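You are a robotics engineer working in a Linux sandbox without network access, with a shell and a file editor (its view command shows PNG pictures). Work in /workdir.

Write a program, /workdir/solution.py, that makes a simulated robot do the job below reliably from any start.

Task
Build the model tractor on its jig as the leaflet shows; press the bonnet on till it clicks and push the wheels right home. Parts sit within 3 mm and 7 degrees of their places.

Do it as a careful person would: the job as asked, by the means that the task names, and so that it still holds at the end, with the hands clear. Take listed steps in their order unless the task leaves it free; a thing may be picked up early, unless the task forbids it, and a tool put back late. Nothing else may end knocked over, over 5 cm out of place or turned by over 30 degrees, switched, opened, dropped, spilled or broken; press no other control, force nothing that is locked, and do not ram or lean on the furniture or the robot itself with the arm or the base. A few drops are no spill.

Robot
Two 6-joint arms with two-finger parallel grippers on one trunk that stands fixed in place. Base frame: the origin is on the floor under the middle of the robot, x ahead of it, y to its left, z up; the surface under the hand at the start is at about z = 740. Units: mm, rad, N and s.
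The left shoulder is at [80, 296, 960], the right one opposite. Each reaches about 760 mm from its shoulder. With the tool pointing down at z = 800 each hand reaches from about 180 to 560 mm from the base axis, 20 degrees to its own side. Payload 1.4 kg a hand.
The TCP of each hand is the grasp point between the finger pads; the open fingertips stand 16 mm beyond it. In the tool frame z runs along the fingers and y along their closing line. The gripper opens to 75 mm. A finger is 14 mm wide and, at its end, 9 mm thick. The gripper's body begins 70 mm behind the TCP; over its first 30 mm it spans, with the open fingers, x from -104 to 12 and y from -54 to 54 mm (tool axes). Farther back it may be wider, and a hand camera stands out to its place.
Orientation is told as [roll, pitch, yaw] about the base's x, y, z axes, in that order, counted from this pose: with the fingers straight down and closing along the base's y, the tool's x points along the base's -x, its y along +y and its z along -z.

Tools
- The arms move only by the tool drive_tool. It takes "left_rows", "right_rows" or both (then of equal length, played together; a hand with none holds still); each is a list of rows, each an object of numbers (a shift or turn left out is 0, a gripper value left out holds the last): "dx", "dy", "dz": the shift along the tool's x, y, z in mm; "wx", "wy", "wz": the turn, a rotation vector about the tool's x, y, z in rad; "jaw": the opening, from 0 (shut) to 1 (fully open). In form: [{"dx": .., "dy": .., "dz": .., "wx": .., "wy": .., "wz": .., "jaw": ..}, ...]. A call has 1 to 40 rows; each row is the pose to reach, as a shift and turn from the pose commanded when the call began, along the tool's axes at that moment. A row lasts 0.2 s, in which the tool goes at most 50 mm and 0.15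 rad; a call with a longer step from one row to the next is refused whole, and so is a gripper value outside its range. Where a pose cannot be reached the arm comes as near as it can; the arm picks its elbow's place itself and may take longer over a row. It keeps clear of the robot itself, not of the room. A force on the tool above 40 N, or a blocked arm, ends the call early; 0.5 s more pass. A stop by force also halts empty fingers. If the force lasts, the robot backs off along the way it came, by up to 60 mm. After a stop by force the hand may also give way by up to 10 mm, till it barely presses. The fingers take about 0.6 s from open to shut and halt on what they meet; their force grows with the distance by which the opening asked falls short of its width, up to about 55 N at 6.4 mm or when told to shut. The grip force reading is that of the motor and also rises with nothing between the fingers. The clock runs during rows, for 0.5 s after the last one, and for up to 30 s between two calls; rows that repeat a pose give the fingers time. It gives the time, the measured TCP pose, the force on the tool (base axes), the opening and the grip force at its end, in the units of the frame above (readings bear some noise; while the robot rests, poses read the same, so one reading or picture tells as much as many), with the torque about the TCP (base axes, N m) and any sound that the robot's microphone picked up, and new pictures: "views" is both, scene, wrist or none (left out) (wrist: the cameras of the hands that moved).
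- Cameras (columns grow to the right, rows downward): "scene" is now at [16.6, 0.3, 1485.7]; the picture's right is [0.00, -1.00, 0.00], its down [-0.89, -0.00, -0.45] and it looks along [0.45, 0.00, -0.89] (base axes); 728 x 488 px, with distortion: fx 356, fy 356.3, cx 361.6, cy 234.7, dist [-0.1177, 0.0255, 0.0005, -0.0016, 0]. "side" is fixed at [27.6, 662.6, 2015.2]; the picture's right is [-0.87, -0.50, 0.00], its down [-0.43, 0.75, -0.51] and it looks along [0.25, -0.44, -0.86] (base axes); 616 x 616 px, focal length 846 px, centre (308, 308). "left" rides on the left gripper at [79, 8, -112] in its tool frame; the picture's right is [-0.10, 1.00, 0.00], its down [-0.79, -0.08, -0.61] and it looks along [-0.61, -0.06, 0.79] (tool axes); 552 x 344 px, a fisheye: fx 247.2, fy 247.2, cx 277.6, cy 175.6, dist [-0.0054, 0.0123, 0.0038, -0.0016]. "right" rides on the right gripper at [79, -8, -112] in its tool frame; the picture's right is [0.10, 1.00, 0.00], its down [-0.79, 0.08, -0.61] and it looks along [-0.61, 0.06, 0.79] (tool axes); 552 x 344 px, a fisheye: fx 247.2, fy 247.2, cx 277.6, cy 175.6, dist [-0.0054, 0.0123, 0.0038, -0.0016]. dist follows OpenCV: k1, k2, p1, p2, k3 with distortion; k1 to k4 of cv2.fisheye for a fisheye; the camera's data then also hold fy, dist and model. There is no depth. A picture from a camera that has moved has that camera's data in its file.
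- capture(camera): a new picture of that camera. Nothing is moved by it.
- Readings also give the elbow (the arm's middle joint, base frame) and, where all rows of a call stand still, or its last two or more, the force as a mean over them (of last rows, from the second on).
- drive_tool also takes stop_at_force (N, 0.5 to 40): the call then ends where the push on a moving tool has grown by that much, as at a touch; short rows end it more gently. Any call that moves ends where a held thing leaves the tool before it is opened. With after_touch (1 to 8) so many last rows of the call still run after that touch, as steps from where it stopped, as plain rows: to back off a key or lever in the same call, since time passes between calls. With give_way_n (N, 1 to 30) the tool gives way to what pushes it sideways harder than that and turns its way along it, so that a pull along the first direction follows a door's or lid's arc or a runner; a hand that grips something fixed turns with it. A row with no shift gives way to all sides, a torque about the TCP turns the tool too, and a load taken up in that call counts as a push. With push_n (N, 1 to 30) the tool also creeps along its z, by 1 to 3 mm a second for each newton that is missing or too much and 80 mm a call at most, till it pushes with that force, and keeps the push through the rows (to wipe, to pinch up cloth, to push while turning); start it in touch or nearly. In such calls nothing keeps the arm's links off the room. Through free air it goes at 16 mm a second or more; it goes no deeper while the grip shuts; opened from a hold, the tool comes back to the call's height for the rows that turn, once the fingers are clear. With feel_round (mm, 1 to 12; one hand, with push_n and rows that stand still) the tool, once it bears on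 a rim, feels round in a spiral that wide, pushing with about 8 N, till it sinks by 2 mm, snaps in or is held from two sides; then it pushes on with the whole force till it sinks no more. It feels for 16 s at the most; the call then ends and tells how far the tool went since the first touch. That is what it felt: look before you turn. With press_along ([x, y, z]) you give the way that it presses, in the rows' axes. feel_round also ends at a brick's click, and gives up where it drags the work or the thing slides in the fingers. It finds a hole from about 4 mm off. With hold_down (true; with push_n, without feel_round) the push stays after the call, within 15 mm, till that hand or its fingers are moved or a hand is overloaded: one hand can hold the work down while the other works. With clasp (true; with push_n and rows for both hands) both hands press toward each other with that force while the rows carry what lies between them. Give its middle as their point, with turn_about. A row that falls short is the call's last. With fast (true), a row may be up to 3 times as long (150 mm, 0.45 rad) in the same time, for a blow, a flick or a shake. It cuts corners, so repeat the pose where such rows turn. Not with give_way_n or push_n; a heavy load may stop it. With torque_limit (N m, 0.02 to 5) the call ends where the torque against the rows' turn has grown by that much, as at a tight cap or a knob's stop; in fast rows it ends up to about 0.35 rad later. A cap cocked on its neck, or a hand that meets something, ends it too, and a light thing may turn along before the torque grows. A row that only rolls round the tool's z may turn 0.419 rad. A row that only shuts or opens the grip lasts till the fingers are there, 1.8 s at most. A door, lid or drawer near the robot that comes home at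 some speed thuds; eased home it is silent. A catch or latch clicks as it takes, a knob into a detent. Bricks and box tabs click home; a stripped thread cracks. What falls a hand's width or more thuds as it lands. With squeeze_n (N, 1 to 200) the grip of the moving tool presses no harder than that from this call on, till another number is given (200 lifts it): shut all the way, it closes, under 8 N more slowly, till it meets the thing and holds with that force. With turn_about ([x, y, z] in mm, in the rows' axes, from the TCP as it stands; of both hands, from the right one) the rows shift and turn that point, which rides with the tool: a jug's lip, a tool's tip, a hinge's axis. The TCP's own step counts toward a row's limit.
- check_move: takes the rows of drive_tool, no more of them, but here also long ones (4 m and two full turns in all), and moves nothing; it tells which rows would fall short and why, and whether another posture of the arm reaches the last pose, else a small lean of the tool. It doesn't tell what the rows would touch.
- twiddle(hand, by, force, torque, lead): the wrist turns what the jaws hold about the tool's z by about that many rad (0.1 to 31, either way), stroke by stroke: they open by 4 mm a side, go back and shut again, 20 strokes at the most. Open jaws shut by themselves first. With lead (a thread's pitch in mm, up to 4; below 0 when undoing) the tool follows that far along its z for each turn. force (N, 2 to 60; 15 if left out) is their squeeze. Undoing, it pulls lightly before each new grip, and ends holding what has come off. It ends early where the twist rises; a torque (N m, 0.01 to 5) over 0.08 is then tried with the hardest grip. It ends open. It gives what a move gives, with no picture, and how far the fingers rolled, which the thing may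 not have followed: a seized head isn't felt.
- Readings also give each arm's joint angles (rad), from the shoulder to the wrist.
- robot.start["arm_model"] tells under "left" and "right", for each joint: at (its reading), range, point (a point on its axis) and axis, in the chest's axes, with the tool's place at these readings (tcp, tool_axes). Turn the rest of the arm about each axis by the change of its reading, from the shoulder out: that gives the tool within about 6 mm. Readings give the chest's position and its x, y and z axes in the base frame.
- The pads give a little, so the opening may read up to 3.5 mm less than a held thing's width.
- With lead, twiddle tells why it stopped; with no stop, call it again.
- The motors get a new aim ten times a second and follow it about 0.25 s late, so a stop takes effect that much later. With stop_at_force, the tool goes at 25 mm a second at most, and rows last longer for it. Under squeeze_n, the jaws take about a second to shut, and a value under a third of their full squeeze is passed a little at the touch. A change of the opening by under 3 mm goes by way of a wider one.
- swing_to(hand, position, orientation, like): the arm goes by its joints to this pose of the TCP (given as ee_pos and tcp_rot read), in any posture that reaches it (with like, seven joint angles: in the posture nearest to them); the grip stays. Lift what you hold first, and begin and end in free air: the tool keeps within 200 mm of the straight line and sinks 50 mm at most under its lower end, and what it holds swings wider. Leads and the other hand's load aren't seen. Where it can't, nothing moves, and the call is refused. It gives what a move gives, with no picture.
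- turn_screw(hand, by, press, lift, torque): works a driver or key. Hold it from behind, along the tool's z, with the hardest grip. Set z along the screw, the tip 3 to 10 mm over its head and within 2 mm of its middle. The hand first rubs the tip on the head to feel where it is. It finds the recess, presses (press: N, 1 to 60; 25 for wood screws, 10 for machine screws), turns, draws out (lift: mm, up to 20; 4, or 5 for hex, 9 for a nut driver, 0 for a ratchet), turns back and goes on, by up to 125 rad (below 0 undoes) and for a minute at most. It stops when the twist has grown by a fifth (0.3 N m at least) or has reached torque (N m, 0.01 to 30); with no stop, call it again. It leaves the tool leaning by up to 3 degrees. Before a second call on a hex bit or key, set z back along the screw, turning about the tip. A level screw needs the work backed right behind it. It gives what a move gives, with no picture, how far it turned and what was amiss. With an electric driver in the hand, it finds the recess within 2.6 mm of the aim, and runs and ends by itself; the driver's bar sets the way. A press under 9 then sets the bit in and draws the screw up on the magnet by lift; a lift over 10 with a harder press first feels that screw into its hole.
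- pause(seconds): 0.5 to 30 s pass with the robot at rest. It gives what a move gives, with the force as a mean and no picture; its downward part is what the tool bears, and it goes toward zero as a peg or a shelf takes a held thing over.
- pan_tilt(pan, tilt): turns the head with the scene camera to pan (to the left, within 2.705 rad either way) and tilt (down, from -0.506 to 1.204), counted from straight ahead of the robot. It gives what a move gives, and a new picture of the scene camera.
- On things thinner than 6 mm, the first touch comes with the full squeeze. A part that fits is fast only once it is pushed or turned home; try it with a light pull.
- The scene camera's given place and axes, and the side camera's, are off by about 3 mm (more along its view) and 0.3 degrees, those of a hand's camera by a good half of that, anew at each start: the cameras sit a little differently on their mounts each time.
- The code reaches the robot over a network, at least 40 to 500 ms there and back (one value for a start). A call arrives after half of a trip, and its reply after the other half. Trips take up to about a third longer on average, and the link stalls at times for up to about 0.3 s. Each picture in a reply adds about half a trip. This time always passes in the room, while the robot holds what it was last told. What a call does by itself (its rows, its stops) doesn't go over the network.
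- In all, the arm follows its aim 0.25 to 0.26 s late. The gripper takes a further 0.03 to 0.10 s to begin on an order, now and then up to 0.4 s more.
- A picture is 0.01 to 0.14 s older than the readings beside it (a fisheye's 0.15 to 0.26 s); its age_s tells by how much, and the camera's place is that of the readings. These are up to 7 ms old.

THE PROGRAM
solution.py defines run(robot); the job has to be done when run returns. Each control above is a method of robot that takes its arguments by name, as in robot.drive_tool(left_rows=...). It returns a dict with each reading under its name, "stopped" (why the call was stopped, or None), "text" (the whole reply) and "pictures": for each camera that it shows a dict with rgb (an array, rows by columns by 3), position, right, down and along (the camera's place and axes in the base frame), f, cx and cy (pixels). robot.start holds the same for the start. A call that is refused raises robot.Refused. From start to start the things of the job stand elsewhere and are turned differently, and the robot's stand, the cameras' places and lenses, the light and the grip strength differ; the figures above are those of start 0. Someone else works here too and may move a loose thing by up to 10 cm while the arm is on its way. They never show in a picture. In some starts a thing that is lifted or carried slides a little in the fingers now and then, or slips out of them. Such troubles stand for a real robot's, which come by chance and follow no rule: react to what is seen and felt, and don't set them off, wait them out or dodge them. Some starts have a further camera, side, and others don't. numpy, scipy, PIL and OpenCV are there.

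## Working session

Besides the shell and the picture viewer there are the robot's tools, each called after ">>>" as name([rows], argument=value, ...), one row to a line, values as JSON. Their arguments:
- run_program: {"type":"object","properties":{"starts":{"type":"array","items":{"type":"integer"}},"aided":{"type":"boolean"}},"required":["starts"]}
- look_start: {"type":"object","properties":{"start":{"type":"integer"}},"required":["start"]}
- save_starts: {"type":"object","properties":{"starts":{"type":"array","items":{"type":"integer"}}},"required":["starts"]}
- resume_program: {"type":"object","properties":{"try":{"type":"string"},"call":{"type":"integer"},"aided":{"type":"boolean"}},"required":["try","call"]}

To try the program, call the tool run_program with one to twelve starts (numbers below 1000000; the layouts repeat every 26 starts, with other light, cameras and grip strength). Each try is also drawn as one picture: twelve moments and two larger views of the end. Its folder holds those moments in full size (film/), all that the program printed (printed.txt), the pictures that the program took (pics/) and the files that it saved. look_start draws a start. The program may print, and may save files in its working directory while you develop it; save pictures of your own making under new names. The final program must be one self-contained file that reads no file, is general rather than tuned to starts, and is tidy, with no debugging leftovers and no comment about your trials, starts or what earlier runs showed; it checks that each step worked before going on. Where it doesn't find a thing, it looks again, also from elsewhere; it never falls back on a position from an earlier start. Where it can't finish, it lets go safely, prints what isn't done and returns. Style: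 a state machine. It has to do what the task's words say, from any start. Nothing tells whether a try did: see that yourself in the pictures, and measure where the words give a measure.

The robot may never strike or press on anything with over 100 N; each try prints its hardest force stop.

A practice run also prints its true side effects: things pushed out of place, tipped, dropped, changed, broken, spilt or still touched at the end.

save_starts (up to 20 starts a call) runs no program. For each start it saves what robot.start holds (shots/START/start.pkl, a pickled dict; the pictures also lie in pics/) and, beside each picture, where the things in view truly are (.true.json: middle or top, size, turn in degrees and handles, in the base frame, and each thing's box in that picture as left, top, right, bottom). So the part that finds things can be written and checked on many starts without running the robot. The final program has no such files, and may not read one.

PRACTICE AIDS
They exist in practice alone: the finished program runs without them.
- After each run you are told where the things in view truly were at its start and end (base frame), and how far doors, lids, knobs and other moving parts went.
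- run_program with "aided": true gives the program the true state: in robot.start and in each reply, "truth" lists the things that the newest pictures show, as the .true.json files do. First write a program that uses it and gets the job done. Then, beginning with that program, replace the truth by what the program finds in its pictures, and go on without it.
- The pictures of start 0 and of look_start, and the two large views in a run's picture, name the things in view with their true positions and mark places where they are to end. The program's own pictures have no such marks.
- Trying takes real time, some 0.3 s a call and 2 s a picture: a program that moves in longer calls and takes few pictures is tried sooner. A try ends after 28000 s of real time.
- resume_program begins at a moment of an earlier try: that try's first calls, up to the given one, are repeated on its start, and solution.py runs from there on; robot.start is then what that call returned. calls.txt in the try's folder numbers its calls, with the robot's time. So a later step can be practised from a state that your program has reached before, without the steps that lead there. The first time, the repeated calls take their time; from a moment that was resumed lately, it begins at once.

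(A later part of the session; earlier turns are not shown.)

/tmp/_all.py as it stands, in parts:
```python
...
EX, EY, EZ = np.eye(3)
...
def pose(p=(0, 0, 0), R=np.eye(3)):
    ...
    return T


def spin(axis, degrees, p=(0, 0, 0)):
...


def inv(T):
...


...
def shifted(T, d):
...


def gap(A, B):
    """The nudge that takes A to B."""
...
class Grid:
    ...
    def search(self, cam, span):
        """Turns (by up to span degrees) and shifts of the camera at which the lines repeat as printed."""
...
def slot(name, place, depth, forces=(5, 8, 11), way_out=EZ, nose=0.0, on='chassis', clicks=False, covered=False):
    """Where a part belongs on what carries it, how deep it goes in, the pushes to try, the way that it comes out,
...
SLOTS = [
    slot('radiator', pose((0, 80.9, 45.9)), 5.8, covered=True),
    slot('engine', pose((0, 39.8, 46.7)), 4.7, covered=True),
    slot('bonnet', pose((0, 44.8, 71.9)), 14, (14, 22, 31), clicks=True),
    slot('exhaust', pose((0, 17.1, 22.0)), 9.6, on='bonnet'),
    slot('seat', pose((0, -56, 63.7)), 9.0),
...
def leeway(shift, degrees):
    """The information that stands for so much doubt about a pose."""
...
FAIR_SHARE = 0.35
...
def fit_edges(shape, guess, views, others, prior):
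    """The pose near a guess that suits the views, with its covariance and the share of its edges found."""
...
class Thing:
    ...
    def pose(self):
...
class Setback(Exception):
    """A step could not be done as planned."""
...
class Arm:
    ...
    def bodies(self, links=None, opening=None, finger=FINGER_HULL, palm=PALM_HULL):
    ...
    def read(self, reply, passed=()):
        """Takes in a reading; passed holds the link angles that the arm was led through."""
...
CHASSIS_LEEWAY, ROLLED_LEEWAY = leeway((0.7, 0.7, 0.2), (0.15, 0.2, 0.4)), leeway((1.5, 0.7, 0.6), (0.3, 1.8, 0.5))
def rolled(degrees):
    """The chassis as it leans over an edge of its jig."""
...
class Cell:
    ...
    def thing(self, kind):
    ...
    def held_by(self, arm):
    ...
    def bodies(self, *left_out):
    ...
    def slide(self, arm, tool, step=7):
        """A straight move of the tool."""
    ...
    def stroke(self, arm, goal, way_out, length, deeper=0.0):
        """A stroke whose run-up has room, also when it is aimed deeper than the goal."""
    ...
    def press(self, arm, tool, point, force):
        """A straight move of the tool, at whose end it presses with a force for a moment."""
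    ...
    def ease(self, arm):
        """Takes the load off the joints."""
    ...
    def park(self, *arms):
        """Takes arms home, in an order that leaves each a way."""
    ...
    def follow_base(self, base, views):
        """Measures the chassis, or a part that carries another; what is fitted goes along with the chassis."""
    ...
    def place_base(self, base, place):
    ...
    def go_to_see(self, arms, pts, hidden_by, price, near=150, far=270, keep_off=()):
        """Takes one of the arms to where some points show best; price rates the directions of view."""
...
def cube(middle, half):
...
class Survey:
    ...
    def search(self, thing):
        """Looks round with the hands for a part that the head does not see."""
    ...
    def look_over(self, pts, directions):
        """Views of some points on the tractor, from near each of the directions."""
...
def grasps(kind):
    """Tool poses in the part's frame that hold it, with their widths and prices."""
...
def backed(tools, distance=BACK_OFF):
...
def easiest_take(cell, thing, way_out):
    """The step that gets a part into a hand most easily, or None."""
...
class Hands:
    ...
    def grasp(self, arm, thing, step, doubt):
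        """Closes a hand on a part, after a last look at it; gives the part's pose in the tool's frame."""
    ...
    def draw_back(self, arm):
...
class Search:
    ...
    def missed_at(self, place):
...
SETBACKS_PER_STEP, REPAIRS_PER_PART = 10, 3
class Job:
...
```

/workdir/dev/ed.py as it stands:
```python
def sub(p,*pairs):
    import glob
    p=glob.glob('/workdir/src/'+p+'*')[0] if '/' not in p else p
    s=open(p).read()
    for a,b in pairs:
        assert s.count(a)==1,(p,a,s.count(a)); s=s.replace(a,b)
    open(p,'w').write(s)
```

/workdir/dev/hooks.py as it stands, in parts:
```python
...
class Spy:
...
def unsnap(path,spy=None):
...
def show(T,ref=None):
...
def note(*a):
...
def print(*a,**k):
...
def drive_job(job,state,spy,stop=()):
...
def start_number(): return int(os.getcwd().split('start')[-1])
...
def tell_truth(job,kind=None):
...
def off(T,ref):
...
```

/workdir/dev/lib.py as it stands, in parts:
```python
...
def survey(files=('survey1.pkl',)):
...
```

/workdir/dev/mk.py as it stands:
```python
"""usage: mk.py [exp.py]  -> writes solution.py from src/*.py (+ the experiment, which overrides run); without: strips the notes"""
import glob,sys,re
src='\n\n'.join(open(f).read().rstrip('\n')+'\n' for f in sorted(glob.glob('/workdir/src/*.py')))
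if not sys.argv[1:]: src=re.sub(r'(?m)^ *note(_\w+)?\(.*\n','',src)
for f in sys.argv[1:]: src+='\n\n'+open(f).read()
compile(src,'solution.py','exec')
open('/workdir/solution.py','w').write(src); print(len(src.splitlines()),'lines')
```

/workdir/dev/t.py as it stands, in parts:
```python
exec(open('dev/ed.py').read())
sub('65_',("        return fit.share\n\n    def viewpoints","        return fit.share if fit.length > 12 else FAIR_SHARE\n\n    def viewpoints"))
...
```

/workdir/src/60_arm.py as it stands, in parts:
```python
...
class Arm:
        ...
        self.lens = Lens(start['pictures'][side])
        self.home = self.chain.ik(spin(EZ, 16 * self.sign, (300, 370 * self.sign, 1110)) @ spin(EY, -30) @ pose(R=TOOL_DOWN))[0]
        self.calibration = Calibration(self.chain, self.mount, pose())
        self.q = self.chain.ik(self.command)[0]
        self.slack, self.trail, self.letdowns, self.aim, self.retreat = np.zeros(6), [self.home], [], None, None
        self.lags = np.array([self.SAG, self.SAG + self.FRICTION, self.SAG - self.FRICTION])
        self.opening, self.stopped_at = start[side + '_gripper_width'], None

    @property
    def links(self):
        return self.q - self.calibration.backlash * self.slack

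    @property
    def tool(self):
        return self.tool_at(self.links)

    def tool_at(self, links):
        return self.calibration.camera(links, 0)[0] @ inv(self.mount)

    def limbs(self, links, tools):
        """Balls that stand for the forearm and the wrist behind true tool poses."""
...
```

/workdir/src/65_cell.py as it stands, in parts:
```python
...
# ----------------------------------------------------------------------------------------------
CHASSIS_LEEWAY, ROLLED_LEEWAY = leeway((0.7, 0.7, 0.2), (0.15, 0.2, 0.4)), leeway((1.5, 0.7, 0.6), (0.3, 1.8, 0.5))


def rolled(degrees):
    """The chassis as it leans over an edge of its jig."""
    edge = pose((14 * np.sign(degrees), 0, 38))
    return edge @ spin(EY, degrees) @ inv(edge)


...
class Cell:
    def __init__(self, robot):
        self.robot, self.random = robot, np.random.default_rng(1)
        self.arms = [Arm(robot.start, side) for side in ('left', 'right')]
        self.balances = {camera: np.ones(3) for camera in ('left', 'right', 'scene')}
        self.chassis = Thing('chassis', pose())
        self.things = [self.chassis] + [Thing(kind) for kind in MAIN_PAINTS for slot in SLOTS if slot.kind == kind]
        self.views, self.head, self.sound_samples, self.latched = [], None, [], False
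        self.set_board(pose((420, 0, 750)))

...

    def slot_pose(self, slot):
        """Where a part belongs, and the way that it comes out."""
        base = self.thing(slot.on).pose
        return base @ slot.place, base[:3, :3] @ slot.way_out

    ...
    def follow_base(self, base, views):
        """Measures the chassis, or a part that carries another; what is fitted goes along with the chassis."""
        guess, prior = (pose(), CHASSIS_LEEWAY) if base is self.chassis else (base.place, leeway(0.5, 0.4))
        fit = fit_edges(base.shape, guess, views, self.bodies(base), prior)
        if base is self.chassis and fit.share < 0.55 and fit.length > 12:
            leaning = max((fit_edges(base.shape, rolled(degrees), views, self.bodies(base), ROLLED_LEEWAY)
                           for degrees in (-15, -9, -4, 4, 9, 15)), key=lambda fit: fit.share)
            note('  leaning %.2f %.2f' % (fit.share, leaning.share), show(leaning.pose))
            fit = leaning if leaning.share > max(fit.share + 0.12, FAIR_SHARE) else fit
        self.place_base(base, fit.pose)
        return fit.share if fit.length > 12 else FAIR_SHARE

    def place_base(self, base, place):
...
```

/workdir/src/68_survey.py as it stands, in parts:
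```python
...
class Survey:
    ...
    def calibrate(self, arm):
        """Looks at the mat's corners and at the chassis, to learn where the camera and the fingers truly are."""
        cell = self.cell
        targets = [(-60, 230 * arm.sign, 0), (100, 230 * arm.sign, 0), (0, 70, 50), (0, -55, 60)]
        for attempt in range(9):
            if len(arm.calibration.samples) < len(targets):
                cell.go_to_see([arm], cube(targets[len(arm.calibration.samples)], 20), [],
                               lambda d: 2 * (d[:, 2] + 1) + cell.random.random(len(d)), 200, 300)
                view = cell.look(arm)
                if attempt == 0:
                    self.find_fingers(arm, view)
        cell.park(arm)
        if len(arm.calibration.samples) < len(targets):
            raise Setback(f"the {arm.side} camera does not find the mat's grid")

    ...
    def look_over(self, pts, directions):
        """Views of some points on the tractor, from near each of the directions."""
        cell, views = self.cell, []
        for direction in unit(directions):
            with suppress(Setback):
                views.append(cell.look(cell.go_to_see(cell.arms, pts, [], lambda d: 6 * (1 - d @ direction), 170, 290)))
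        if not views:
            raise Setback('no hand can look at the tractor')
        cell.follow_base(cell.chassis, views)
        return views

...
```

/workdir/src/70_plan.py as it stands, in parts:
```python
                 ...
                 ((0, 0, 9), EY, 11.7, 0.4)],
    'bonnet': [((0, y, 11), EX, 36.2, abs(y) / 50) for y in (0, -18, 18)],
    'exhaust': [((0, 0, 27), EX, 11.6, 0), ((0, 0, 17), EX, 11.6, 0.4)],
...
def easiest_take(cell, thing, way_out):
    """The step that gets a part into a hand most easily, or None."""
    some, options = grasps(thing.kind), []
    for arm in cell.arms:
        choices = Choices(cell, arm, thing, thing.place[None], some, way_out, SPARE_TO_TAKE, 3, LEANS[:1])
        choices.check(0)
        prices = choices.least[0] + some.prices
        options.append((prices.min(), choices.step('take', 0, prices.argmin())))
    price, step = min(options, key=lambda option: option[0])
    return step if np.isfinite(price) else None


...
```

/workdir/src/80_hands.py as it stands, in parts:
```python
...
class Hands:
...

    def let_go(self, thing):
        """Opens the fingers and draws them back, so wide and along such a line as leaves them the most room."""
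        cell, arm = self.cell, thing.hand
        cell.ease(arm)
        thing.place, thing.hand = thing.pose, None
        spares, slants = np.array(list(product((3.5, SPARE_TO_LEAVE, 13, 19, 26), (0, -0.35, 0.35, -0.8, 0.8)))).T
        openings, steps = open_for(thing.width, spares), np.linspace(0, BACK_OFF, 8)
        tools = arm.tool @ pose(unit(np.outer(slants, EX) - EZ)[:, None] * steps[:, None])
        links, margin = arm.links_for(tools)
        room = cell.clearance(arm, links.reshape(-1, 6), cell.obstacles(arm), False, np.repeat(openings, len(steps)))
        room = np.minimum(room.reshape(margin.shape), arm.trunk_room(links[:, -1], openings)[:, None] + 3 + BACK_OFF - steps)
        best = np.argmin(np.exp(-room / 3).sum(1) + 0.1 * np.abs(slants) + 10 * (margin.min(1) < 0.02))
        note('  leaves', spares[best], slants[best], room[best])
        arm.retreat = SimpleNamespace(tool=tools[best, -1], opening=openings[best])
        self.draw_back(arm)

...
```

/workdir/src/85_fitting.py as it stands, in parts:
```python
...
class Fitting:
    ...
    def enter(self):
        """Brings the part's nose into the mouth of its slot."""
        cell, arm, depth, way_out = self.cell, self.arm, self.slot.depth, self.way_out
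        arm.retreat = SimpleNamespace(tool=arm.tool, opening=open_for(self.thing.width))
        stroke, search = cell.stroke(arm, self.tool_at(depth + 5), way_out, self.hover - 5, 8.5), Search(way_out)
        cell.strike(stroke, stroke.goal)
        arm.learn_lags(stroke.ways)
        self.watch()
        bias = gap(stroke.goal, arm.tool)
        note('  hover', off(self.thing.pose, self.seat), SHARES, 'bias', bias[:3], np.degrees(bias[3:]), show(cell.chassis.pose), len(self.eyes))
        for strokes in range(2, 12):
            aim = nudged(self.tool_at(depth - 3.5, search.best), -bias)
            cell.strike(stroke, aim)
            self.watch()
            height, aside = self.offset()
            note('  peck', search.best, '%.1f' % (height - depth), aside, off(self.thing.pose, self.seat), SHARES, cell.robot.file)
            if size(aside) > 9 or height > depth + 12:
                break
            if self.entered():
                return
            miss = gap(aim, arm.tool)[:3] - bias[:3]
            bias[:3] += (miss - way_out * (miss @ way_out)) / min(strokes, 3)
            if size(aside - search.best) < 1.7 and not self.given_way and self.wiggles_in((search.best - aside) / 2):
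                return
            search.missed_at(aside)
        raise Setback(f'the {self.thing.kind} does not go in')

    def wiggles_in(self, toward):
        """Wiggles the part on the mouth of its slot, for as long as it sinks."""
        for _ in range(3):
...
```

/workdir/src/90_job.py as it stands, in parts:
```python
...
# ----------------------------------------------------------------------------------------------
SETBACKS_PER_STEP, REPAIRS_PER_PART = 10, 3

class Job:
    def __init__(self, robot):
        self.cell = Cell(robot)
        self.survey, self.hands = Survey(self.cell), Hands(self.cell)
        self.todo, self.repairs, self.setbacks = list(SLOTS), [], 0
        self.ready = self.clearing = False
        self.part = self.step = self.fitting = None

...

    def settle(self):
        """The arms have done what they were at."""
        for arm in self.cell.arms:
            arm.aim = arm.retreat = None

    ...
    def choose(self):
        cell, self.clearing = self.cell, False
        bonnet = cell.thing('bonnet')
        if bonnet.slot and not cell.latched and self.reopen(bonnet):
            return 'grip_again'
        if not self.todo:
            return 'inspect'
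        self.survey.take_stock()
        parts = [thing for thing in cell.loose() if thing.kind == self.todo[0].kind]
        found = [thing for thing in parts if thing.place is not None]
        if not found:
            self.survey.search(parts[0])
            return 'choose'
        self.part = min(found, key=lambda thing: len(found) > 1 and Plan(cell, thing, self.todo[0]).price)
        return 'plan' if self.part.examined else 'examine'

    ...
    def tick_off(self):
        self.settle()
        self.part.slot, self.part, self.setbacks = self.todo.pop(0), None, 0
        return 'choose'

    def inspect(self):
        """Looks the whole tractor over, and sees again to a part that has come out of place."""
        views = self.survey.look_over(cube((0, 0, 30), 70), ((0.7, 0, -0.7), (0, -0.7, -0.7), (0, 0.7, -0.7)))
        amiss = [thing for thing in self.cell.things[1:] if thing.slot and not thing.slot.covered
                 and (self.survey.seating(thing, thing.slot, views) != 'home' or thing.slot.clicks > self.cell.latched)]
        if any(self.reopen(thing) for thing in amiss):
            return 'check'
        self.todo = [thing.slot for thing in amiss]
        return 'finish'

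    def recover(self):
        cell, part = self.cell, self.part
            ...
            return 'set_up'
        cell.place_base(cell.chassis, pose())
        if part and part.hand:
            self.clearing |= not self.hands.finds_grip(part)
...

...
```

```bash
cd /workdir; cp -r src /tmp/src_034; cat > /tmp/e.py <<'E'
exec(open('dev/ed.py').read())
sub('70_',("[((0, y, 11), EX, 36.2","[((0, y, 13), EX, 36.2"),
("""    \"\"\"The step that gets a part into a hand most easily, or None.\"\"\"
    some, options = grasps(thing.kind), []
    for arm in cell.arms:""","""    \"\"\"The step that gets a part into a free hand most easily, or None.\"\"\"
    some, options = grasps(thing.kind), []
    for arm in cell.free_arms():"""))
sub('65_',("""    \"\"\"The chassis as it leans over an edge of its jig.\"\"\"
    edge = pose((14 * np.sign(degrees), 0, 38))
    return edge @ spin(EY, degrees) @ inv(edge)
""","""    \"\"\"The chassis as it leans over an edge of its jig; the farther it leans, the more it has slid off that edge.\"\"\"
    edge = pose((14 * np.sign(degrees), 0, 38))
    return shifted(edge @ spin(EY, degrees) @ inv(edge), -EX * degrees * abs(degrees) / 95)
"""),
("""        self.views, self.head, self.sound_samples, self.latched = [], None, [], False
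""","""        self.views, self.head, self.sound_samples = [], None, []
        self.latched = self.askew = False
"""),
("""    def slot_pose(self, slot):""","""    def free_arms(self):
        return [arm for arm in self.arms if not self.held_by(arm)]

    @property
    def lean(self):
        \"\"\"By how many degrees the chassis leans to its right.\"\"\"
        return np.degrees(np.arcsin(self.chassis.pose[0, 2]))

    def slot_pose(self, slot):"""),
("""        guess, prior = (pose(), CHASSIS_LEEWAY) if base is self.chassis else (base.place, leeway(0.5, 0.4))
        fit = fit_edges(base.shape, guess, views, self.bodies(base), prior)
        if base is self.chassis and fit.share < 0.55 and fit.length > 12:
            leaning = max((fit_edges(base.shape, rolled(degrees), views, self.bodies(base), ROLLED_LEEWAY)
                           for degrees in (-15, -9, -4, 4, 9, 15)), key=lambda fit: fit.share)
            note('  leaning %.2f %.2f' % (fit.share, leaning.share), show(leaning.pose))
            fit = leaning if leaning.share > max(fit.share + 0.12, FAIR_SHARE) else fit
        self.place_base(base, fit.pose)
        return fit.share if fit.length > 12 else FAIR_SHARE
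""","""        def fit_near(guess, prior):
            self.place_base(base, guess)
            return fit_edges(base.shape, guess, views, self.bodies(base), prior)

        fit = fit_near(pose(), CHASSIS_LEEWAY) if base is self.chassis else fit_near(base.place, leeway(0.5, 0.4))
        if base is self.chassis and fit.share < 0.52 and fit.length > 12:
            leaning = max((fit_near(rolled(degrees), ROLLED_LEEWAY) for degrees in range(-20, 21, 4) if degrees),
                          key=lambda fit: fit.share)
            note('  leaning %.2f %.2f' % (fit.share, leaning.share), show(leaning.pose))
            fit = leaning if leaning.share > max(fit.share + 0.12, FAIR_SHARE) else fit
        self.place_base(base, fit.pose)
        share = fit.share if fit.length > 12 else FAIR_SHARE
        self.askew = share < FAIR_SHARE or abs(self.lean) > LEVEL
        return share
"""),
("""leeway((1.5, 0.7, 0.6), (0.3, 1.8, 0.5))
""","""leeway((1.5, 0.7, 0.6), (0.3, 1.8, 0.5))
LEVEL = 4.0  # degrees
"""))
sub('68_',("cell.go_to_see(cell.arms, pts, [], lambda d: 6 * (1 - d @ direction), 170, 290)))","cell.go_to_see(cell.free_arms(), pts, [], lambda d: 6 * (1 - d @ direction), 170, 290)))"))
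sub('80_',("""    def let_go(self, thing):""","""    def level(self, bonnet, step):
        \"\"\"Takes the leaning tractor by its bonnet, draws it against the low side of its jig, and sets it down there.\"\"\"
        cell, arm = self.cell, step.arm
        low_side, cheek = np.sign(cell.lean) * EX, np.array([0, 30, 43.0])
        tool = bonnet.slot.place @ inv(self.grasp(arm, bonnet, step, leeway(0.7, 1)))
        cell.press(arm, shifted(arm.tool, 3 * low_side), cheek, 1.5 * low_side)
        cell.press(arm, shifted(tool, 2.5 * low_side), cheek, -4 * EZ)
        note('  levelled', off(arm.tool, tool))
        cell.ease(arm)
        cell.place_base(cell.chassis, pose())
        arm.retreat.tool = backed(arm.tool)
        self.draw_back(arm)

    def let_go(self, thing):"""))
sub('85_',("""        bias = gap(stroke.goal, arm.tool)
""","""        bias, leaned = gap(stroke.goal, arm.tool), 0
"""),
("""            search.missed_at(aside)
""","""            search.missed_at(aside)
            leaned += abs(cell.lean) * self.given_way
            if leaned > 12:
                raise Setback(f'the chassis gives way to the {self.thing.kind}')
"""))
sub('90_',("SETBACKS_PER_STEP, REPAIRS_PER_PART = 10, 3","SETBACKS_PER_STEP, LEVELLINGS_PER_STEP, REPAIRS_PER_PART = 10, 4, 3"),
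("""        self.todo, self.repairs, self.setbacks = list(SLOTS), [], 0
""","""        self.todo, self.repairs, self.setbacks, self.levellings = list(SLOTS), [], 0, 0
"""),
("""    def settle(self):""","""    @property
    def wants_levelling(self):
        return self.cell.askew and self.cell.latched and self.levellings < LEVELLINGS_PER_STEP

    def settle(self):"""),
("""        if not self.todo:
            return 'inspect'
""","""        if self.wants_levelling:
            return 'level'
        if not self.todo:
            return 'inspect'
"""),
("""        self.part.slot, self.part, self.setbacks = self.todo.pop(0), None, 0
        return 'choose'
""","""        self.part.slot, self.part = self.todo.pop(0), None
        self.setbacks = self.levellings = 0
        return 'choose'

    def level(self):
        \"\"\"The chassis has leaned. Where it still hangs on the side of its jig, it is set down level.\"\"\"
        cell, bonnet = self.cell, self.cell.thing('bonnet')
        self.levellings += 1
        cell.park(*cell.arms)
        self.survey.look_over(cube((0, 0, 30), 60), ((0.4, -0.6, -0.7), (0.4, 0.6, -0.7)))
        step = abs(cell.lean) > LEVEL and easiest_take(cell, bonnet, 4 * EZ)
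        note('  lean %.1f' % cell.lean, cell.askew, show(cell.chassis.pose), step and step.arm.side, cell.robot.file)
        cell.askew = bool(step)
        if step:
            print('the chassis hangs on the side of its jig')
            self.hands.level(bonnet, step)
            self.settle()
        return 'recover'
"""),
("""        amiss = [thing for""","""        if self.wants_levelling:
            return 'level'
        amiss = [thing for"""),
("""        cell.place_base(cell.chassis, pose())
        if part and part.hand:""","""        if self.wants_levelling:
            return 'level'
        if not cell.latched:
            cell.place_base(cell.chassis, pose())
        if part and part.hand:"""))
E
python3 /tmp/e.py; ls runs/034_start120/snap_04[4-9]* runs/033_start11/snap*tick* | head -30; cat dev/x.py
```

```text
runs/033_start11/snap_0076_tick_off.pkl
runs/033_start11/snap_0128_tick_off.pkl
runs/033_start11/snap_0209_tick_off.pkl
runs/033_start11/snap_0259_tick_off.pkl
runs/033_start11/snap_0319_tick_off.pkl
runs/033_start11/snap_0361_tick_off.pkl
runs/033_start11/snap_0430_tick_off.pkl
runs/033_start11/snap_0497_tick_off.pkl
runs/033_start11/snap_0552_tick_off.pkl
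runs/033_start11/snap_0605_tick_off.pkl
runs/033_start11/snap_0649_tick_off.pkl
runs/033_start11/snap_0711_tick_off.pkl
runs/034_start120/snap_0443_enter.pkl
runs/034_start120/snap_0491_recover.pkl
def run(robot):
    spy=Spy(robot); job=Job(spy)
    drive_job(job,'set_up',spy)
    import resource; print('rss',resource.getrusage(resource.RUSAGE_SELF).ru_maxrss//1024,'cpu %.0f'%time.process_time())
```

```bash
cd /workdir; cat > /tmp/e.py <<'E'
exec(open('dev/ed.py').read())
sub('90_',("""        return self.cell.askew and self.cell.latched and self.levellings < LEVELLINGS_PER_STEP
""","""        cell = self.cell
        return cell.askew and cell.latched and cell.thing('bonnet').slot and self.levellings < LEVELLINGS_PER_STEP
"""),("        if not cell.latched:\n            cell.place_base","        if cell.askew:\n            cell.place_base"))
E
python3 /tmp/e.py; cat > dev/y.py <<'E'
def run(robot):
    spy=Spy(robot); job,state=unsnap('/workdir/runs/034_start120/snap_0491_recover.pkl',spy)
    job.levellings=0; job.cell.askew=True; job.todo=job.todo[:2]
    drive_job(job,state,spy,stop=('inspect',))
E
python3 dev/mk.py dev/hooks.py dev/y.py; sed -n 489,494p runs/034_start120/calls.txt | cut -c1-200
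cat > /tmp/t.py <<'E'
exec(open('/workdir/dev/world.py').read())
import time
for f in ('034_start120/snap_0491_recover','034_start120/snap_0525_recover','033_start11/snap_0430_tick_off'):
    job=unsnap(f'/workdir/runs/{f}.pkl')[0]; c=job.cell; views=c.views[-2:]
    t0=time.process_time(); print(c.follow_base(c.chassis,views),c.lean,c.askew,time.process_time()-t0)
    for a in c.arms: a.q=a.home.copy()
    s=easiest_take(c,c.thing('bonnet'),4*EZ); print([a.side for a in c.free_arms()],s and (s.arm.side,show(s.grasp),s.opening,(s.place@s.grasp)[:3,2]))
E
OMP_NUM_THREADS=1 timeout 300 python3 /tmp/t.py
```

```text
3008 lines
489 836.1 s drive_tool
490 836.2 s capture
491 836.3 s capture
492 836.8 s check_move
493 839.2 s drive_tool
494 839.3 s capture
0.4192719132657138 24.30352607835634 True 1.1952075420000001
['left'] ('left', '(0.0 22.6 16.9|97.5 -97.5 45.5)', np.float64(50.2), array([-0.2, -0.8, -0.6]))
0.4569152154444553 20.004026191191933 True 1.0515929019999999
['left'] ('left', '(0.0 22.6 16.9|97.5 97.5 -45.5)', np.float64(50.2), array([-0.2, -0.8, -0.6]))
0.6995275775500752 11.326723461072493 True 0.7016378859999994
['left', 'right'] ('right', '(0.0 -3.9 17.6|-104.1 104.1 37.9)', np.float64(50.2), array([-0.1,  0.7, -0.7]))
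```

>>> resume_program(try="034_start120", call=491, aided=true)

```text
start 120: the program crashed; ended at 833 s after 0 calls; force stops 0; side effects: tr steer is still touched; tr guard1 is still touched; picture: runs/035_start120/film.png
truly, at the start (base frame, mm): engine block middle [314.0, 93.0, 751.0], turned 93.0 degrees; radiator middle [401.0, 291.0, 770.0], turned 135.0 degrees; exhaust stack middle [525.0, 160.0, 776.0], turned -90.0 degrees; steering wheel middle [512.0, 298.0, 756.0], turned -128.0 degrees; tractor seat middle [432.0, 363.0, 759.0], turned 109.0 degrees; mudguard middle [500.0, -149.0, 759.0], turned 165.0 degrees; big rear wheel middle [390.0, -190.0, 791.0], turned -90.0 degrees; small front wheel middle [605.0, -135.0, 774.0], turned -90.0 degrees; mudguard middle [353.0, -8.0, 759.0], turned 0.0 degrees; big rear wheel middle [490.0, -250.0, 791.0], turned -90.0 degrees; small front wheel middle [605.0, -230.0, 774.0], turned -90.0 degrees; bonnet middle [455.0, 206.0, 766.0], turned -90.0 degrees; tractor chassis middle [470.0, 0.0, 816.0], turned -90.0 degrees; tractor kit board middle [505.0, 0.0, 769.0], turned -90.0 degrees
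truly, at the end (base frame, mm): engine block middle [473.0, 40.0, 813.0], turned 90.0 degrees; radiator middle [473.0, 81.0, 818.0], turned 90.0 degrees; exhaust stack middle [409.0, 29.0, 773.0], turned 18.0 degrees; steering wheel middle [478.0, -15.0, 851.0], turned 146.0 degrees; tractor seat middle [476.0, -56.0, 834.0], turned -90.0 degrees; mudguard middle [500.0, -149.0, 759.0], turned 165.0 degrees; big rear wheel middle [390.0, -190.0, 791.0], turned -90.0 degrees; small front wheel middle [605.0, -135.0, 774.0], turned -90.0 degrees; mudguard middle [509.0, -55.0, 836.0], turned -89.0 degrees; big rear wheel middle [490.0, -250.0, 791.0], turned -90.0 degrees; small front wheel middle [605.0, -230.0, 774.0], turned -90.0 degrees; bonnet middle [416.0, 19.0, 764.0], turned -105.0 degrees; tractor chassis middle [473.0, 1.0, 818.0], turned -90.0 degrees; tractor kit board middle [505.0, 0.0, 769.0], turned -90.0 degrees; tractor leaflet middle [815.0, -2.0, 873.0], turned -93.0 degrees
Traceback (most recent call last):
  File "solution.py", line 3006, in run
    spy=Spy(robot); job,state=unsnap('/workdir/runs/034_start120/snap_0491_recover.pkl',spy)
                              ~~~~~~^^^^^^^^^^^^^^^^^^^^^^^^^^^^^^^^^^^^^^^^^^^^^^^^^^^^^^^^
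  File "solution.py", line 2965, in unsnap
    if a.side+'_ee_pos' in spy.start: assert apart(a.chain.fk(a.q),read_pose(spy.start,a.side))[0]<4,'snapshot does not match the call'
                                             ^^^^^^^^^^^^^^^^^^^^^^^^^^^^^^^^^^^^^^^^^^^^^^^^^^^^^^^
AssertionError: snapshot does not match the call
```

```bash
cd /workdir; cat > dev/y.py <<'E'
def hook(job,a):
    cell=job.cell; b=cell.thing('bonnet'); cell.park(*cell.arms); step=easiest_take(cell,b,4*EZ); arm=step.arm
    grip=job.hands.grasp(arm,b,step,leeway(0.7,1)); T=lambda C: C@b.slot.place@inv(grip); s=np.sign(a)
    cell.slide(arm,T(shifted(rolled(a+2*s),(2*s,0,1))),5)
    cell.press(arm,T(shifted(rolled(a+2*s),(-2*s,0,0))),np.array([0,30,43.]),-1*s*EX)
    cell.press(arm,T(shifted(rolled(a),(-1.5*s,0,0))),np.array([0,30,43.]),-1*EZ)
    cell.ease(arm); cell.place_base(cell.chassis,rolled(a)); arm.retreat.tool=backed(arm.tool); job.hands.draw_back(arm); job.settle()
def run(robot):
    spy=Spy(robot); job=Job(spy); rest=job.todo[6:]; job.todo=job.todo[:6]
    drive_job(job,'set_up',spy,stop=('inspect',))
    job.todo=rest; n=start_number()
    for a in ((13,-20),(-13,20))[n%2]:
        note('=== hook',a)
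        try: hook(job,a)
        except Setback as e: note('hook failed',e)
        job.cell.askew=True; job.levellings=0
        drive_job(job,'recover',spy,stop=('choose',)); tell_truth(job,('chassis',))
    drive_job(job,'choose',spy)
E
python3 dev/mk.py dev/hooks.py dev/y.py
```

```text
3022 lines
```

>>> run_program(starts=[148,133,137,147,150,146], aided=true)

```text
start 148: the simulator could not run this start; take another

start 133: the program ran to its end; ended at 1807 s after 919 calls; force stops 0; side effects: tr chassis tipped; tr stack on the floor; tr chassis was pushed out of place; picture: runs/036_start133/film.png
truly, at the start (base frame, mm): engine block middle [444.0, 208.0, 765.0], turned -52.0 degrees; radiator middle [499.0, 31.0, 770.0], turned -165.0 degrees; exhaust stack middle [425.0, 110.0, 776.0], turned -90.0 degrees; steering wheel middle [330.0, 334.0, 746.0], turned 123.0 degrees; tractor seat middle [288.0, 248.0, 769.0], turned 74.0 degrees; mudguard middle [569.0, 159.0, 758.0], turned 90.0 degrees; big rear wheel middle [290.0, -240.0, 791.0], turned -90.0 degrees; small front wheel middle [505.0, -185.0, 774.0], turned -90.0 degrees; mudguard middle [541.0, -367.0, 757.0], turned 3.0 degrees; big rear wheel middle [390.0, -300.0, 791.0], turned -90.0 degrees; small front wheel middle [505.0, -280.0, 774.0], turned -90.0 degrees; bonnet middle [360.0, 174.0, 766.0], turned -109.0 degrees; tractor chassis middle [370.0, -50.0, 816.0], turned -90.0 degrees; tractor kit board middle [405.0, -50.0, 769.0], turned -90.0 degrees; tractor leaflet middle [695.0, -50.0, 873.0], turned -90.0 degrees
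truly, at the end (base frame, mm): engine block middle [209.0, -386.0, 764.0], turned -21.0 degrees; radiator middle [178.0, -374.0, 768.0], turned 158.0 degrees; exhaust stack middle [-812.0, -361.0, 6.0], turned 156.0 degrees; steering wheel middle [482.0, -307.0, 756.0], turned 99.0 degrees; tractor seat middle [355.0, -421.0, 763.0], turned 56.0 degrees; mudguard middle [537.0, -70.0, 759.0], turned 44.0 degrees; big rear wheel middle [382.0, -322.0, 766.0], turned -92.0 degrees; small front wheel middle [472.0, -277.0, 774.0], turned -44.0 degrees; mudguard middle [485.0, -665.0, 749.0], turned -9.0 degrees; big rear wheel middle [428.0, -383.0, 791.0], turned -91.0 degrees; small front wheel middle [479.0, -561.0, 746.0], turned 72.0 degrees; bonnet middle [207.0, -400.0, 752.0], turned -21.0 degrees; tractor chassis middle [253.0, -404.0, 772.0], turned -22.0 degrees
SKIP mudguard, left
the mudguard has left the right hand
not done: front wheel, right; front wheel, left; rear wheel, right; rear wheel, left

start 137: the program ran to its end; ended at 1898 s after 879 calls; force stops 0; side effects: none; picture: runs/036_start137/film.png
truly, at the start (base frame, mm): engine block middle [305.0, -10.0, 765.0], turned -74.0 degrees; radiator middle [559.0, 198.0, 770.0], turned 89.0 degrees; exhaust stack middle [475.0, 60.0, 776.0], turned -90.0 degrees; steering wheel middle [438.0, 254.0, 746.0], turned 173.0 degrees; tractor seat middle [518.0, 97.0, 769.0], turned 144.0 degrees; mudguard middle [553.0, 7.0, 757.0], turned -25.0 degrees; big rear wheel middle [340.0, -290.0, 791.0], turned -90.0 degrees; small front wheel middle [555.0, -235.0, 774.0], turned -90.0 degrees; mudguard middle [308.0, -58.0, 759.0], turned -174.0 degrees; big rear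 wheel middle [440.0, -350.0, 791.0], turned -90.0 degrees; small front wheel middle [555.0, -330.0, 774.0], turned -90.0 degrees; bonnet middle [405.0, 106.0, 766.0], turned -90.0 degrees; tractor chassis middle [420.0, -100.0, 816.0], turned -90.0 degrees; tractor kit board middle [455.0, -100.0, 769.0], turned -90.0 degrees
truly, at the end (base frame, mm): engine block middle [420.0, -60.0, 811.0], turned -90.0 degrees; radiator middle [420.0, -19.0, 816.0], turned 90.0 degrees; exhaust stack middle [420.0, -38.0, 870.0], turned -35.0 degrees; steering wheel middle [421.0, -115.0, 850.0], turned 151.0 degrees; tractor seat middle [421.0, -156.0, 833.0], turned -90.0 degrees; mudguard middle [385.0, -155.0, 829.0], turned 90.0 degrees; big rear wheel middle [374.0, -155.0, 800.0], turned -90.0 degrees; small front wheel middle [461.0, -29.0, 782.0], turned -90.0 degrees; mudguard middle [458.0, -154.0, 829.0], turned -90.0 degrees; big rear wheel middle [468.0, -154.0, 800.0], turned -90.0 degrees; small front wheel middle [380.0, -30.0, 782.0], turned -90.0 degrees; bonnet middle [421.0, -55.0, 838.0], turned -90.0 degrees; tractor chassis middle [421.0, -100.0, 816.0], turned -90.0 degrees
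the tractor is built

start 147: the program ran to its end; ended at 2125 s after 937 calls; force stops 0; side effects: none; picture: runs/036_start147/film.png
truly, at the start (base frame, mm): engine block middle [354.0, 124.0, 765.0], turned -1.0 degrees; radiator middle [388.0, 287.0, 770.0], turned -73.0 degrees; exhaust stack middle [525.0, 260.0, 776.0], turned -90.0 degrees; steering wheel middle [548.0, 420.0, 747.0], turned -176.0 degrees; tractor seat middle [373.0, 404.0, 769.0], turned 86.0 degrees; mudguard middle [631.0, 139.0, 759.0], turned 176.0 degrees; big rear wheel middle [390.0, -90.0, 791.0], turned -90.0 degrees; small front wheel middle [605.0, -35.0, 774.0], turned -90.0 degrees; mudguard middle [542.0, -184.0, 759.0], turned -143.0 degrees; big rear wheel middle [490.0, -150.0, 791.0], turned -90.0 degrees; small front wheel middle [605.0, -130.0, 774.0], turned -90.0 degrees; bonnet middle [455.0, 306.0, 766.0], turned -90.0 degrees; tractor chassis middle [470.0, 100.0, 816.0], turned -90.0 degrees; tractor kit board middle [505.0, 100.0, 769.0], turned -90.0 degrees
truly, at the end (base frame, mm): engine block middle [470.0, 140.0, 811.0], turned -90.0 degrees; radiator middle [470.0, 181.0, 816.0], turned -90.0 degrees; exhaust stack middle [469.0, 162.0, 870.0], turned 48.0 degrees; steering wheel middle [471.0, 84.0, 850.0], turned 151.0 degrees; tractor seat middle [471.0, 44.0, 833.0], turned -90.0 degrees; mudguard middle [507.0, 45.0, 829.0], turned -90.0 degrees; big rear wheel middle [423.0, 44.0, 800.0], turned -90.0 degrees; small front wheel middle [511.0, 170.0, 782.0], turned 90.0 degrees; mudguard middle [434.0, 45.0, 829.0], turned 90.0 degrees; big rear wheel middle [518.0, 45.0, 800.0], turned -90.0 degrees; small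 front wheel middle [429.0, 169.0, 782.0], turned -90.0 degrees; bonnet middle [470.0, 145.0, 838.0], turned -90.0 degrees
the chassis hangs on the side of its jig
the chassis hangs on the side of its jig
the mudguard has left the left hand
the tractor is built

start 150: the program ran to its end; ended at 1709 s after 837 calls; force stops 0; side effects: none; picture: runs/036_start150/film.png
truly, at the start (base frame, mm): engine block middle [209.0, 17.0, 751.0], turned -77.0 degrees; radiator middle [455.0, 476.0, 760.0], turned 40.0 degrees; exhaust stack middle [425.0, 260.0, 776.0], turned -90.0 degrees; steering wheel middle [513.0, 439.0, 746.0], turned -112.0 degrees; tractor seat middle [263.0, 301.0, 769.0], turned 98.0 degrees; mudguard middle [571.0, -68.0, 758.0], turned 95.0 degrees; big rear wheel middle [290.0, -90.0, 791.0], turned -90.0 degrees; small front wheel middle [505.0, -35.0, 774.0], turned -90.0 degrees; mudguard middle [449.0, -54.0, 759.0], turned -20.0 degrees; big rear wheel middle [390.0, -150.0, 791.0], turned -90.0 degrees; small front wheel middle [505.0, -130.0, 774.0], turned -90.0 degrees; bonnet middle [347.0, 367.0, 766.0], turned -81.0 degrees; tractor chassis middle [370.0, 100.0, 816.0], turned -90.0 degrees; tractor kit board middle [405.0, 100.0, 769.0], turned -90.0 degrees
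truly, at the end (base frame, mm): engine block middle [370.0, 139.0, 811.0], turned 90.0 degrees; radiator middle [370.0, 180.0, 816.0], turned -90.0 degrees; exhaust stack middle [371.0, 162.0, 870.0], turned -101.0 degrees; steering wheel middle [370.0, 84.0, 850.0], turned 31.0 degrees; tractor seat middle [371.0, 43.0, 833.0], turned -90.0 degrees; mudguard middle [334.0, 44.0, 829.0], turned 90.0 degrees; big rear wheel middle [323.0, 44.0, 800.0], turned -90.0 degrees; small front wheel middle [411.0, 170.0, 782.0], turned -90.0 degrees; mudguard middle [407.0, 45.0, 829.0], turned -90.0 degrees; big rear wheel middle [418.0, 45.0, 800.0], turned -90.0 degrees; small front wheel middle [329.0, 169.0, 782.0], turned 90.0 degrees; bonnet middle [370.0, 145.0, 838.0], turned -90.0 degrees; tractor chassis middle [370.0, 100.0, 816.0], turned -90.0 degrees
the chassis hangs on the side of its jig
the chassis hangs on the side of its jig
the tractor is built

start 146: the program ran to its end; ended at 1688 s after 801 calls; force stops 0; side effects: none; picture: runs/036_start146/film.png
truly, at the start (base frame, mm): engine block middle [314.0, 93.0, 751.0], turned 93.0 degrees; radiator middle [401.0, 291.0, 770.0], turned 135.0 degrees; exhaust stack middle [525.0, 160.0, 776.0], turned -90.0 degrees; steering wheel middle [512.0, 298.0, 756.0], turned -128.0 degrees; tractor seat middle [432.0, 363.0, 759.0], turned 109.0 degrees; mudguard middle [500.0, -149.0, 759.0], turned 165.0 degrees; big rear wheel middle [390.0, -190.0, 791.0], turned -90.0 degrees; small front wheel middle [605.0, -135.0, 774.0], turned -90.0 degrees; mudguard middle [353.0, -8.0, 759.0], turned 0.0 degrees; big rear wheel middle [490.0, -250.0, 791.0], turned -90.0 degrees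; small front wheel middle [605.0, -230.0, 774.0], turned -90.0 degrees; bonnet middle [455.0, 206.0, 766.0], turned -90.0 degrees; tractor chassis middle [470.0, 0.0, 816.0], turned -90.0 degrees; tractor kit board middle [505.0, 0.0, 769.0], turned -90.0 degrees
truly, at the end (base frame, mm): engine block middle [470.0, 40.0, 811.0], turned 90.0 degrees; radiator middle [470.0, 81.0, 816.0], turned 90.0 degrees; exhaust stack middle [469.0, 62.0, 870.0], turned -11.0 degrees; steering wheel middle [471.0, -16.0, 850.0], turned 153.0 degrees; tractor seat middle [471.0, -56.0, 833.0], turned -90.0 degrees; mudguard middle [434.0, -55.0, 829.0], turned 90.0 degrees; big rear wheel middle [424.0, -55.0, 800.0], turned -90.0 degrees; small front wheel middle [429.0, 70.0, 782.0], turned -89.0 degrees; mudguard middle [507.0, -55.0, 829.0], turned -90.0 degrees; big rear wheel middle [518.0, -55.0, 800.0], turned -90.0 degrees; small front wheel middle [511.0, 70.0, 782.0], turned -90.0 degrees; bonnet middle [470.0, 45.0, 838.0], turned -90.0 degrees
the chassis hangs on the side of its jig
the chassis hangs on the side of its jig
the tractor is built
```

```bash
cd /workdir; for s in 133 137 147 150 146; do echo "== $s"; awk '/=== hook/{f=1} /choose mudguard, right/{if(f)exit} f' runs/036_start$s/log.txt | grep -v "reach\|refit\|board" | cut -c1-170; done
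```

```text
== 133
=== hook -13
  width 35.8 of 36.2 (0.7 -0.9 -0.4|0.1 -0.0 -0.2)
[360] recover mudguard, right
[360] level mudguard, right
  lean -0.0 False (-0.2 0.2 0.0|-0.0 -0.0 0.2) False pics/409_left.png
[368] recover mudguard, right
   truth chassis [ 1.5 -0.2 66.7] -90.0 0
=== hook 20
  width 35.8 of 36.2 (-0.8 -0.4 1.2|-0.1 -0.1 -0.0)
[379] recover mudguard, right
[382] level mudguard, right
  lean -0.1 False (0.0 0.0 -0.0|0.0 -0.1 0.2) False pics/432_right.png
[390] recover mudguard, right
   truth chassis [ 1.5 -0.2 66.7] -90.0 0
== 137
=== hook -13
  width 35.9 of 36.2 (-0.3 -0.2 0.1|0.1 -0.1 -0.1)
[391] recover mudguard, right
[391] level mudguard, right
  lean -0.0 False (0.2 -0.2 -0.0|-0.0 -0.0 0.6) False pics/444_right.png
[399] recover mudguard, right
   truth chassis [-6.1  1.7 70.2] -89.0 0
=== hook 20
  width 35.9 of 36.2 (-0.1 -0.4 -0.2|0.1 0.3 -0.0)
[408] recover mudguard, right
[411] level mudguard, right
  lean -0.0 False (-0.0 0.1 -0.0|0.0 -0.0 -0.0) False pics/465_right.png
[419] recover mudguard, right
   truth chassis [-6.1  1.7 70.2] -90.0 0
== 147
=== hook -13
  width 35.7 of 36.2 (-0.4 -0.3 0.4|0.0 -0.1 0.1)
[371] recover mudguard, right
[371] level mudguard, right
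  leaning 0.31 0.56 (9.5 -0.3 3.8|0.0 -11.9 -0.0)
  lean -11.9 True (9.5 -0.3 3.8|0.0 -11.9 -0.0) right pics/424_left.png
!! the chassis hangs on the side of its jig
!! level: the right hand has no clear way
[379] recover mudguard, right
[379] level mudguard, right
  leaning 0.35 0.58 (9.2 0.0 3.7|0.0 -11.9 0.2)
  lean -11.9 True (9.2 0.0 3.7|0.0 -11.9 0.2) left pics/432_right.png
!! the chassis hangs on the side of its jig
  width 35.9 of 36.2 (-0.8 -0.4 0.9|0.2 0.0 0.0)
  levelled [-0.4 -0.2 0.9|-0.2 -0.2 -0.1]
[401] recover mudguard, right
[401] level mudguard, right
  lean -0.0 False (0.2 -0.3 0.0|0.0 -0.0 0.4) False pics/458_left.png
[411] recover mudguard, right
   truth chassis [ 5.1  0.9 58.6] -89.0 0
=== hook 20
  width 35.8 of 36.2 (-0.8 0.8 -0.6|-0.1 -0.0 0.1)
[420] recover mudguard, right
[423] level mudguard, right
  lean 0.0 False (0.5 -0.1 -0.0|-0.0 0.0 0.4) False pics/479_left.png
[431] recover mudguard, right
   truth chassis [ 5.1  0.9 58.6] -90.0 0
== 150
=== hook 13
  width 35.8 of 36.2 (-0.7 0.5 0.6|-0.0 0.3 -0.1)
[405] recover mudguard, right
[405] level mudguard, right
  leaning 0.32 0.60 (-8.6 -0.3 3.9|0.1 11.1 0.2)
  lean 11.1 True (-8.6 -0.3 3.9|0.1 11.1 0.2) left pics/456_right.png
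!! the chassis hangs on the side of its jig
  width 35.6 of 36.2 (0.5 -0.2 -0.3|-0.1 -0.2 -0.2)
  levelled [1.9 0.7 1.5|0.5 -0.3 0.2]
[427] recover mudguard, right
[427] level mudguard, right
  lean 0.0 False (-0.1 0.3 0.0|-0.0 0.0 -0.0) False pics/483_left.png
[438] recover mudguard, right
   truth chassis [-2.6  3.4 73.5] -90.0 0
=== hook -20
  width 35.8 of 36.2 (-0.6 -0.1 -0.2|-0.1 0.1 -0.1)
[457] recover mudguard, right
[457] level mudguard, right
  leaning 0.35 0.64 (11.7 -0.1 4.6|-0.0 -13.4 -1.0)
  lean -13.4 True (11.7 -0.1 4.6|-0.0 -13.4 -1.0) left pics/511_left.png
!! the chassis hangs on the side of its jig
  width 35.9 of 36.2 (-0.9 -0.7 0.6|0.1 0.1 0.3)
  levelled [0.4 0.0 1.0|0.2 -0.2 -0.5]
[481] recover mudguard, right
[481] level mudguard, right
  leaning 0.50 0.50 (0.9 -0.2 0.2|0.1 -0.8 0.6)
  lean 0.0 False (0.2 -0.3 -0.0|0.0 0.0 0.4) False pics/536_right.png
[489] recover mudguard, right
   truth chassis [-2.6  3.4 73.5] -89.0 0
== 146
=== hook 13
  width 36.0 of 36.2 (0.9 0.6 0.3|-0.0 0.0 0.4)
[391] recover mudguard, right
[394] level mudguard, right
  lean -0.0 False (-0.3 -0.1 -0.0|0.0 -0.0 -0.2) False pics/446_left.png
[402] recover mudguard, right
   truth chassis [ 2.9  0.5 64.7] -90.0 0
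=== hook -20
  width 35.8 of 36.2 (-0.8 1.6 -0.9|-0.3 -0.2 0.0)
[421] recover mudguard, right
[421] level mudguard, right
  leaning 0.39 0.69 (10.0 -0.1 4.1|-0.0 -12.4 -0.4)
  lean -12.4 True (10.0 -0.1 4.1|-0.0 -12.4 -0.4) left pics/474_right.png
!! the chassis hangs on the side of its jig
!! level: the left hand has no clear way
[429] recover mudguard, right
[429] level mudguard, right
  leaning 0.36 0.63 (10.2 -0.1 4.0|-0.0 -12.3 -0.4)
  lean -12.3 True (10.2 -0.1 4.0|-0.0 -12.3 -0.4) left pics/483_left.png
!! the chassis hangs on the side of its jig
  width 35.7 of 36.2 (0.9 -1.8 0.1|0.1 0.1 0.1)
  levelled [1.2 2.7 0.1|0.3 -0.3 0.9]
[451] recover mudguard, right
[451] level mudguard, right
  lean 0.0 False (0.1 0.2 0.0|-0.0 0.0 0.5) False pics/506_left.png
[459] recover mudguard, right
   truth chassis [ 2.9  0.5 64.7] -89.0 0
```

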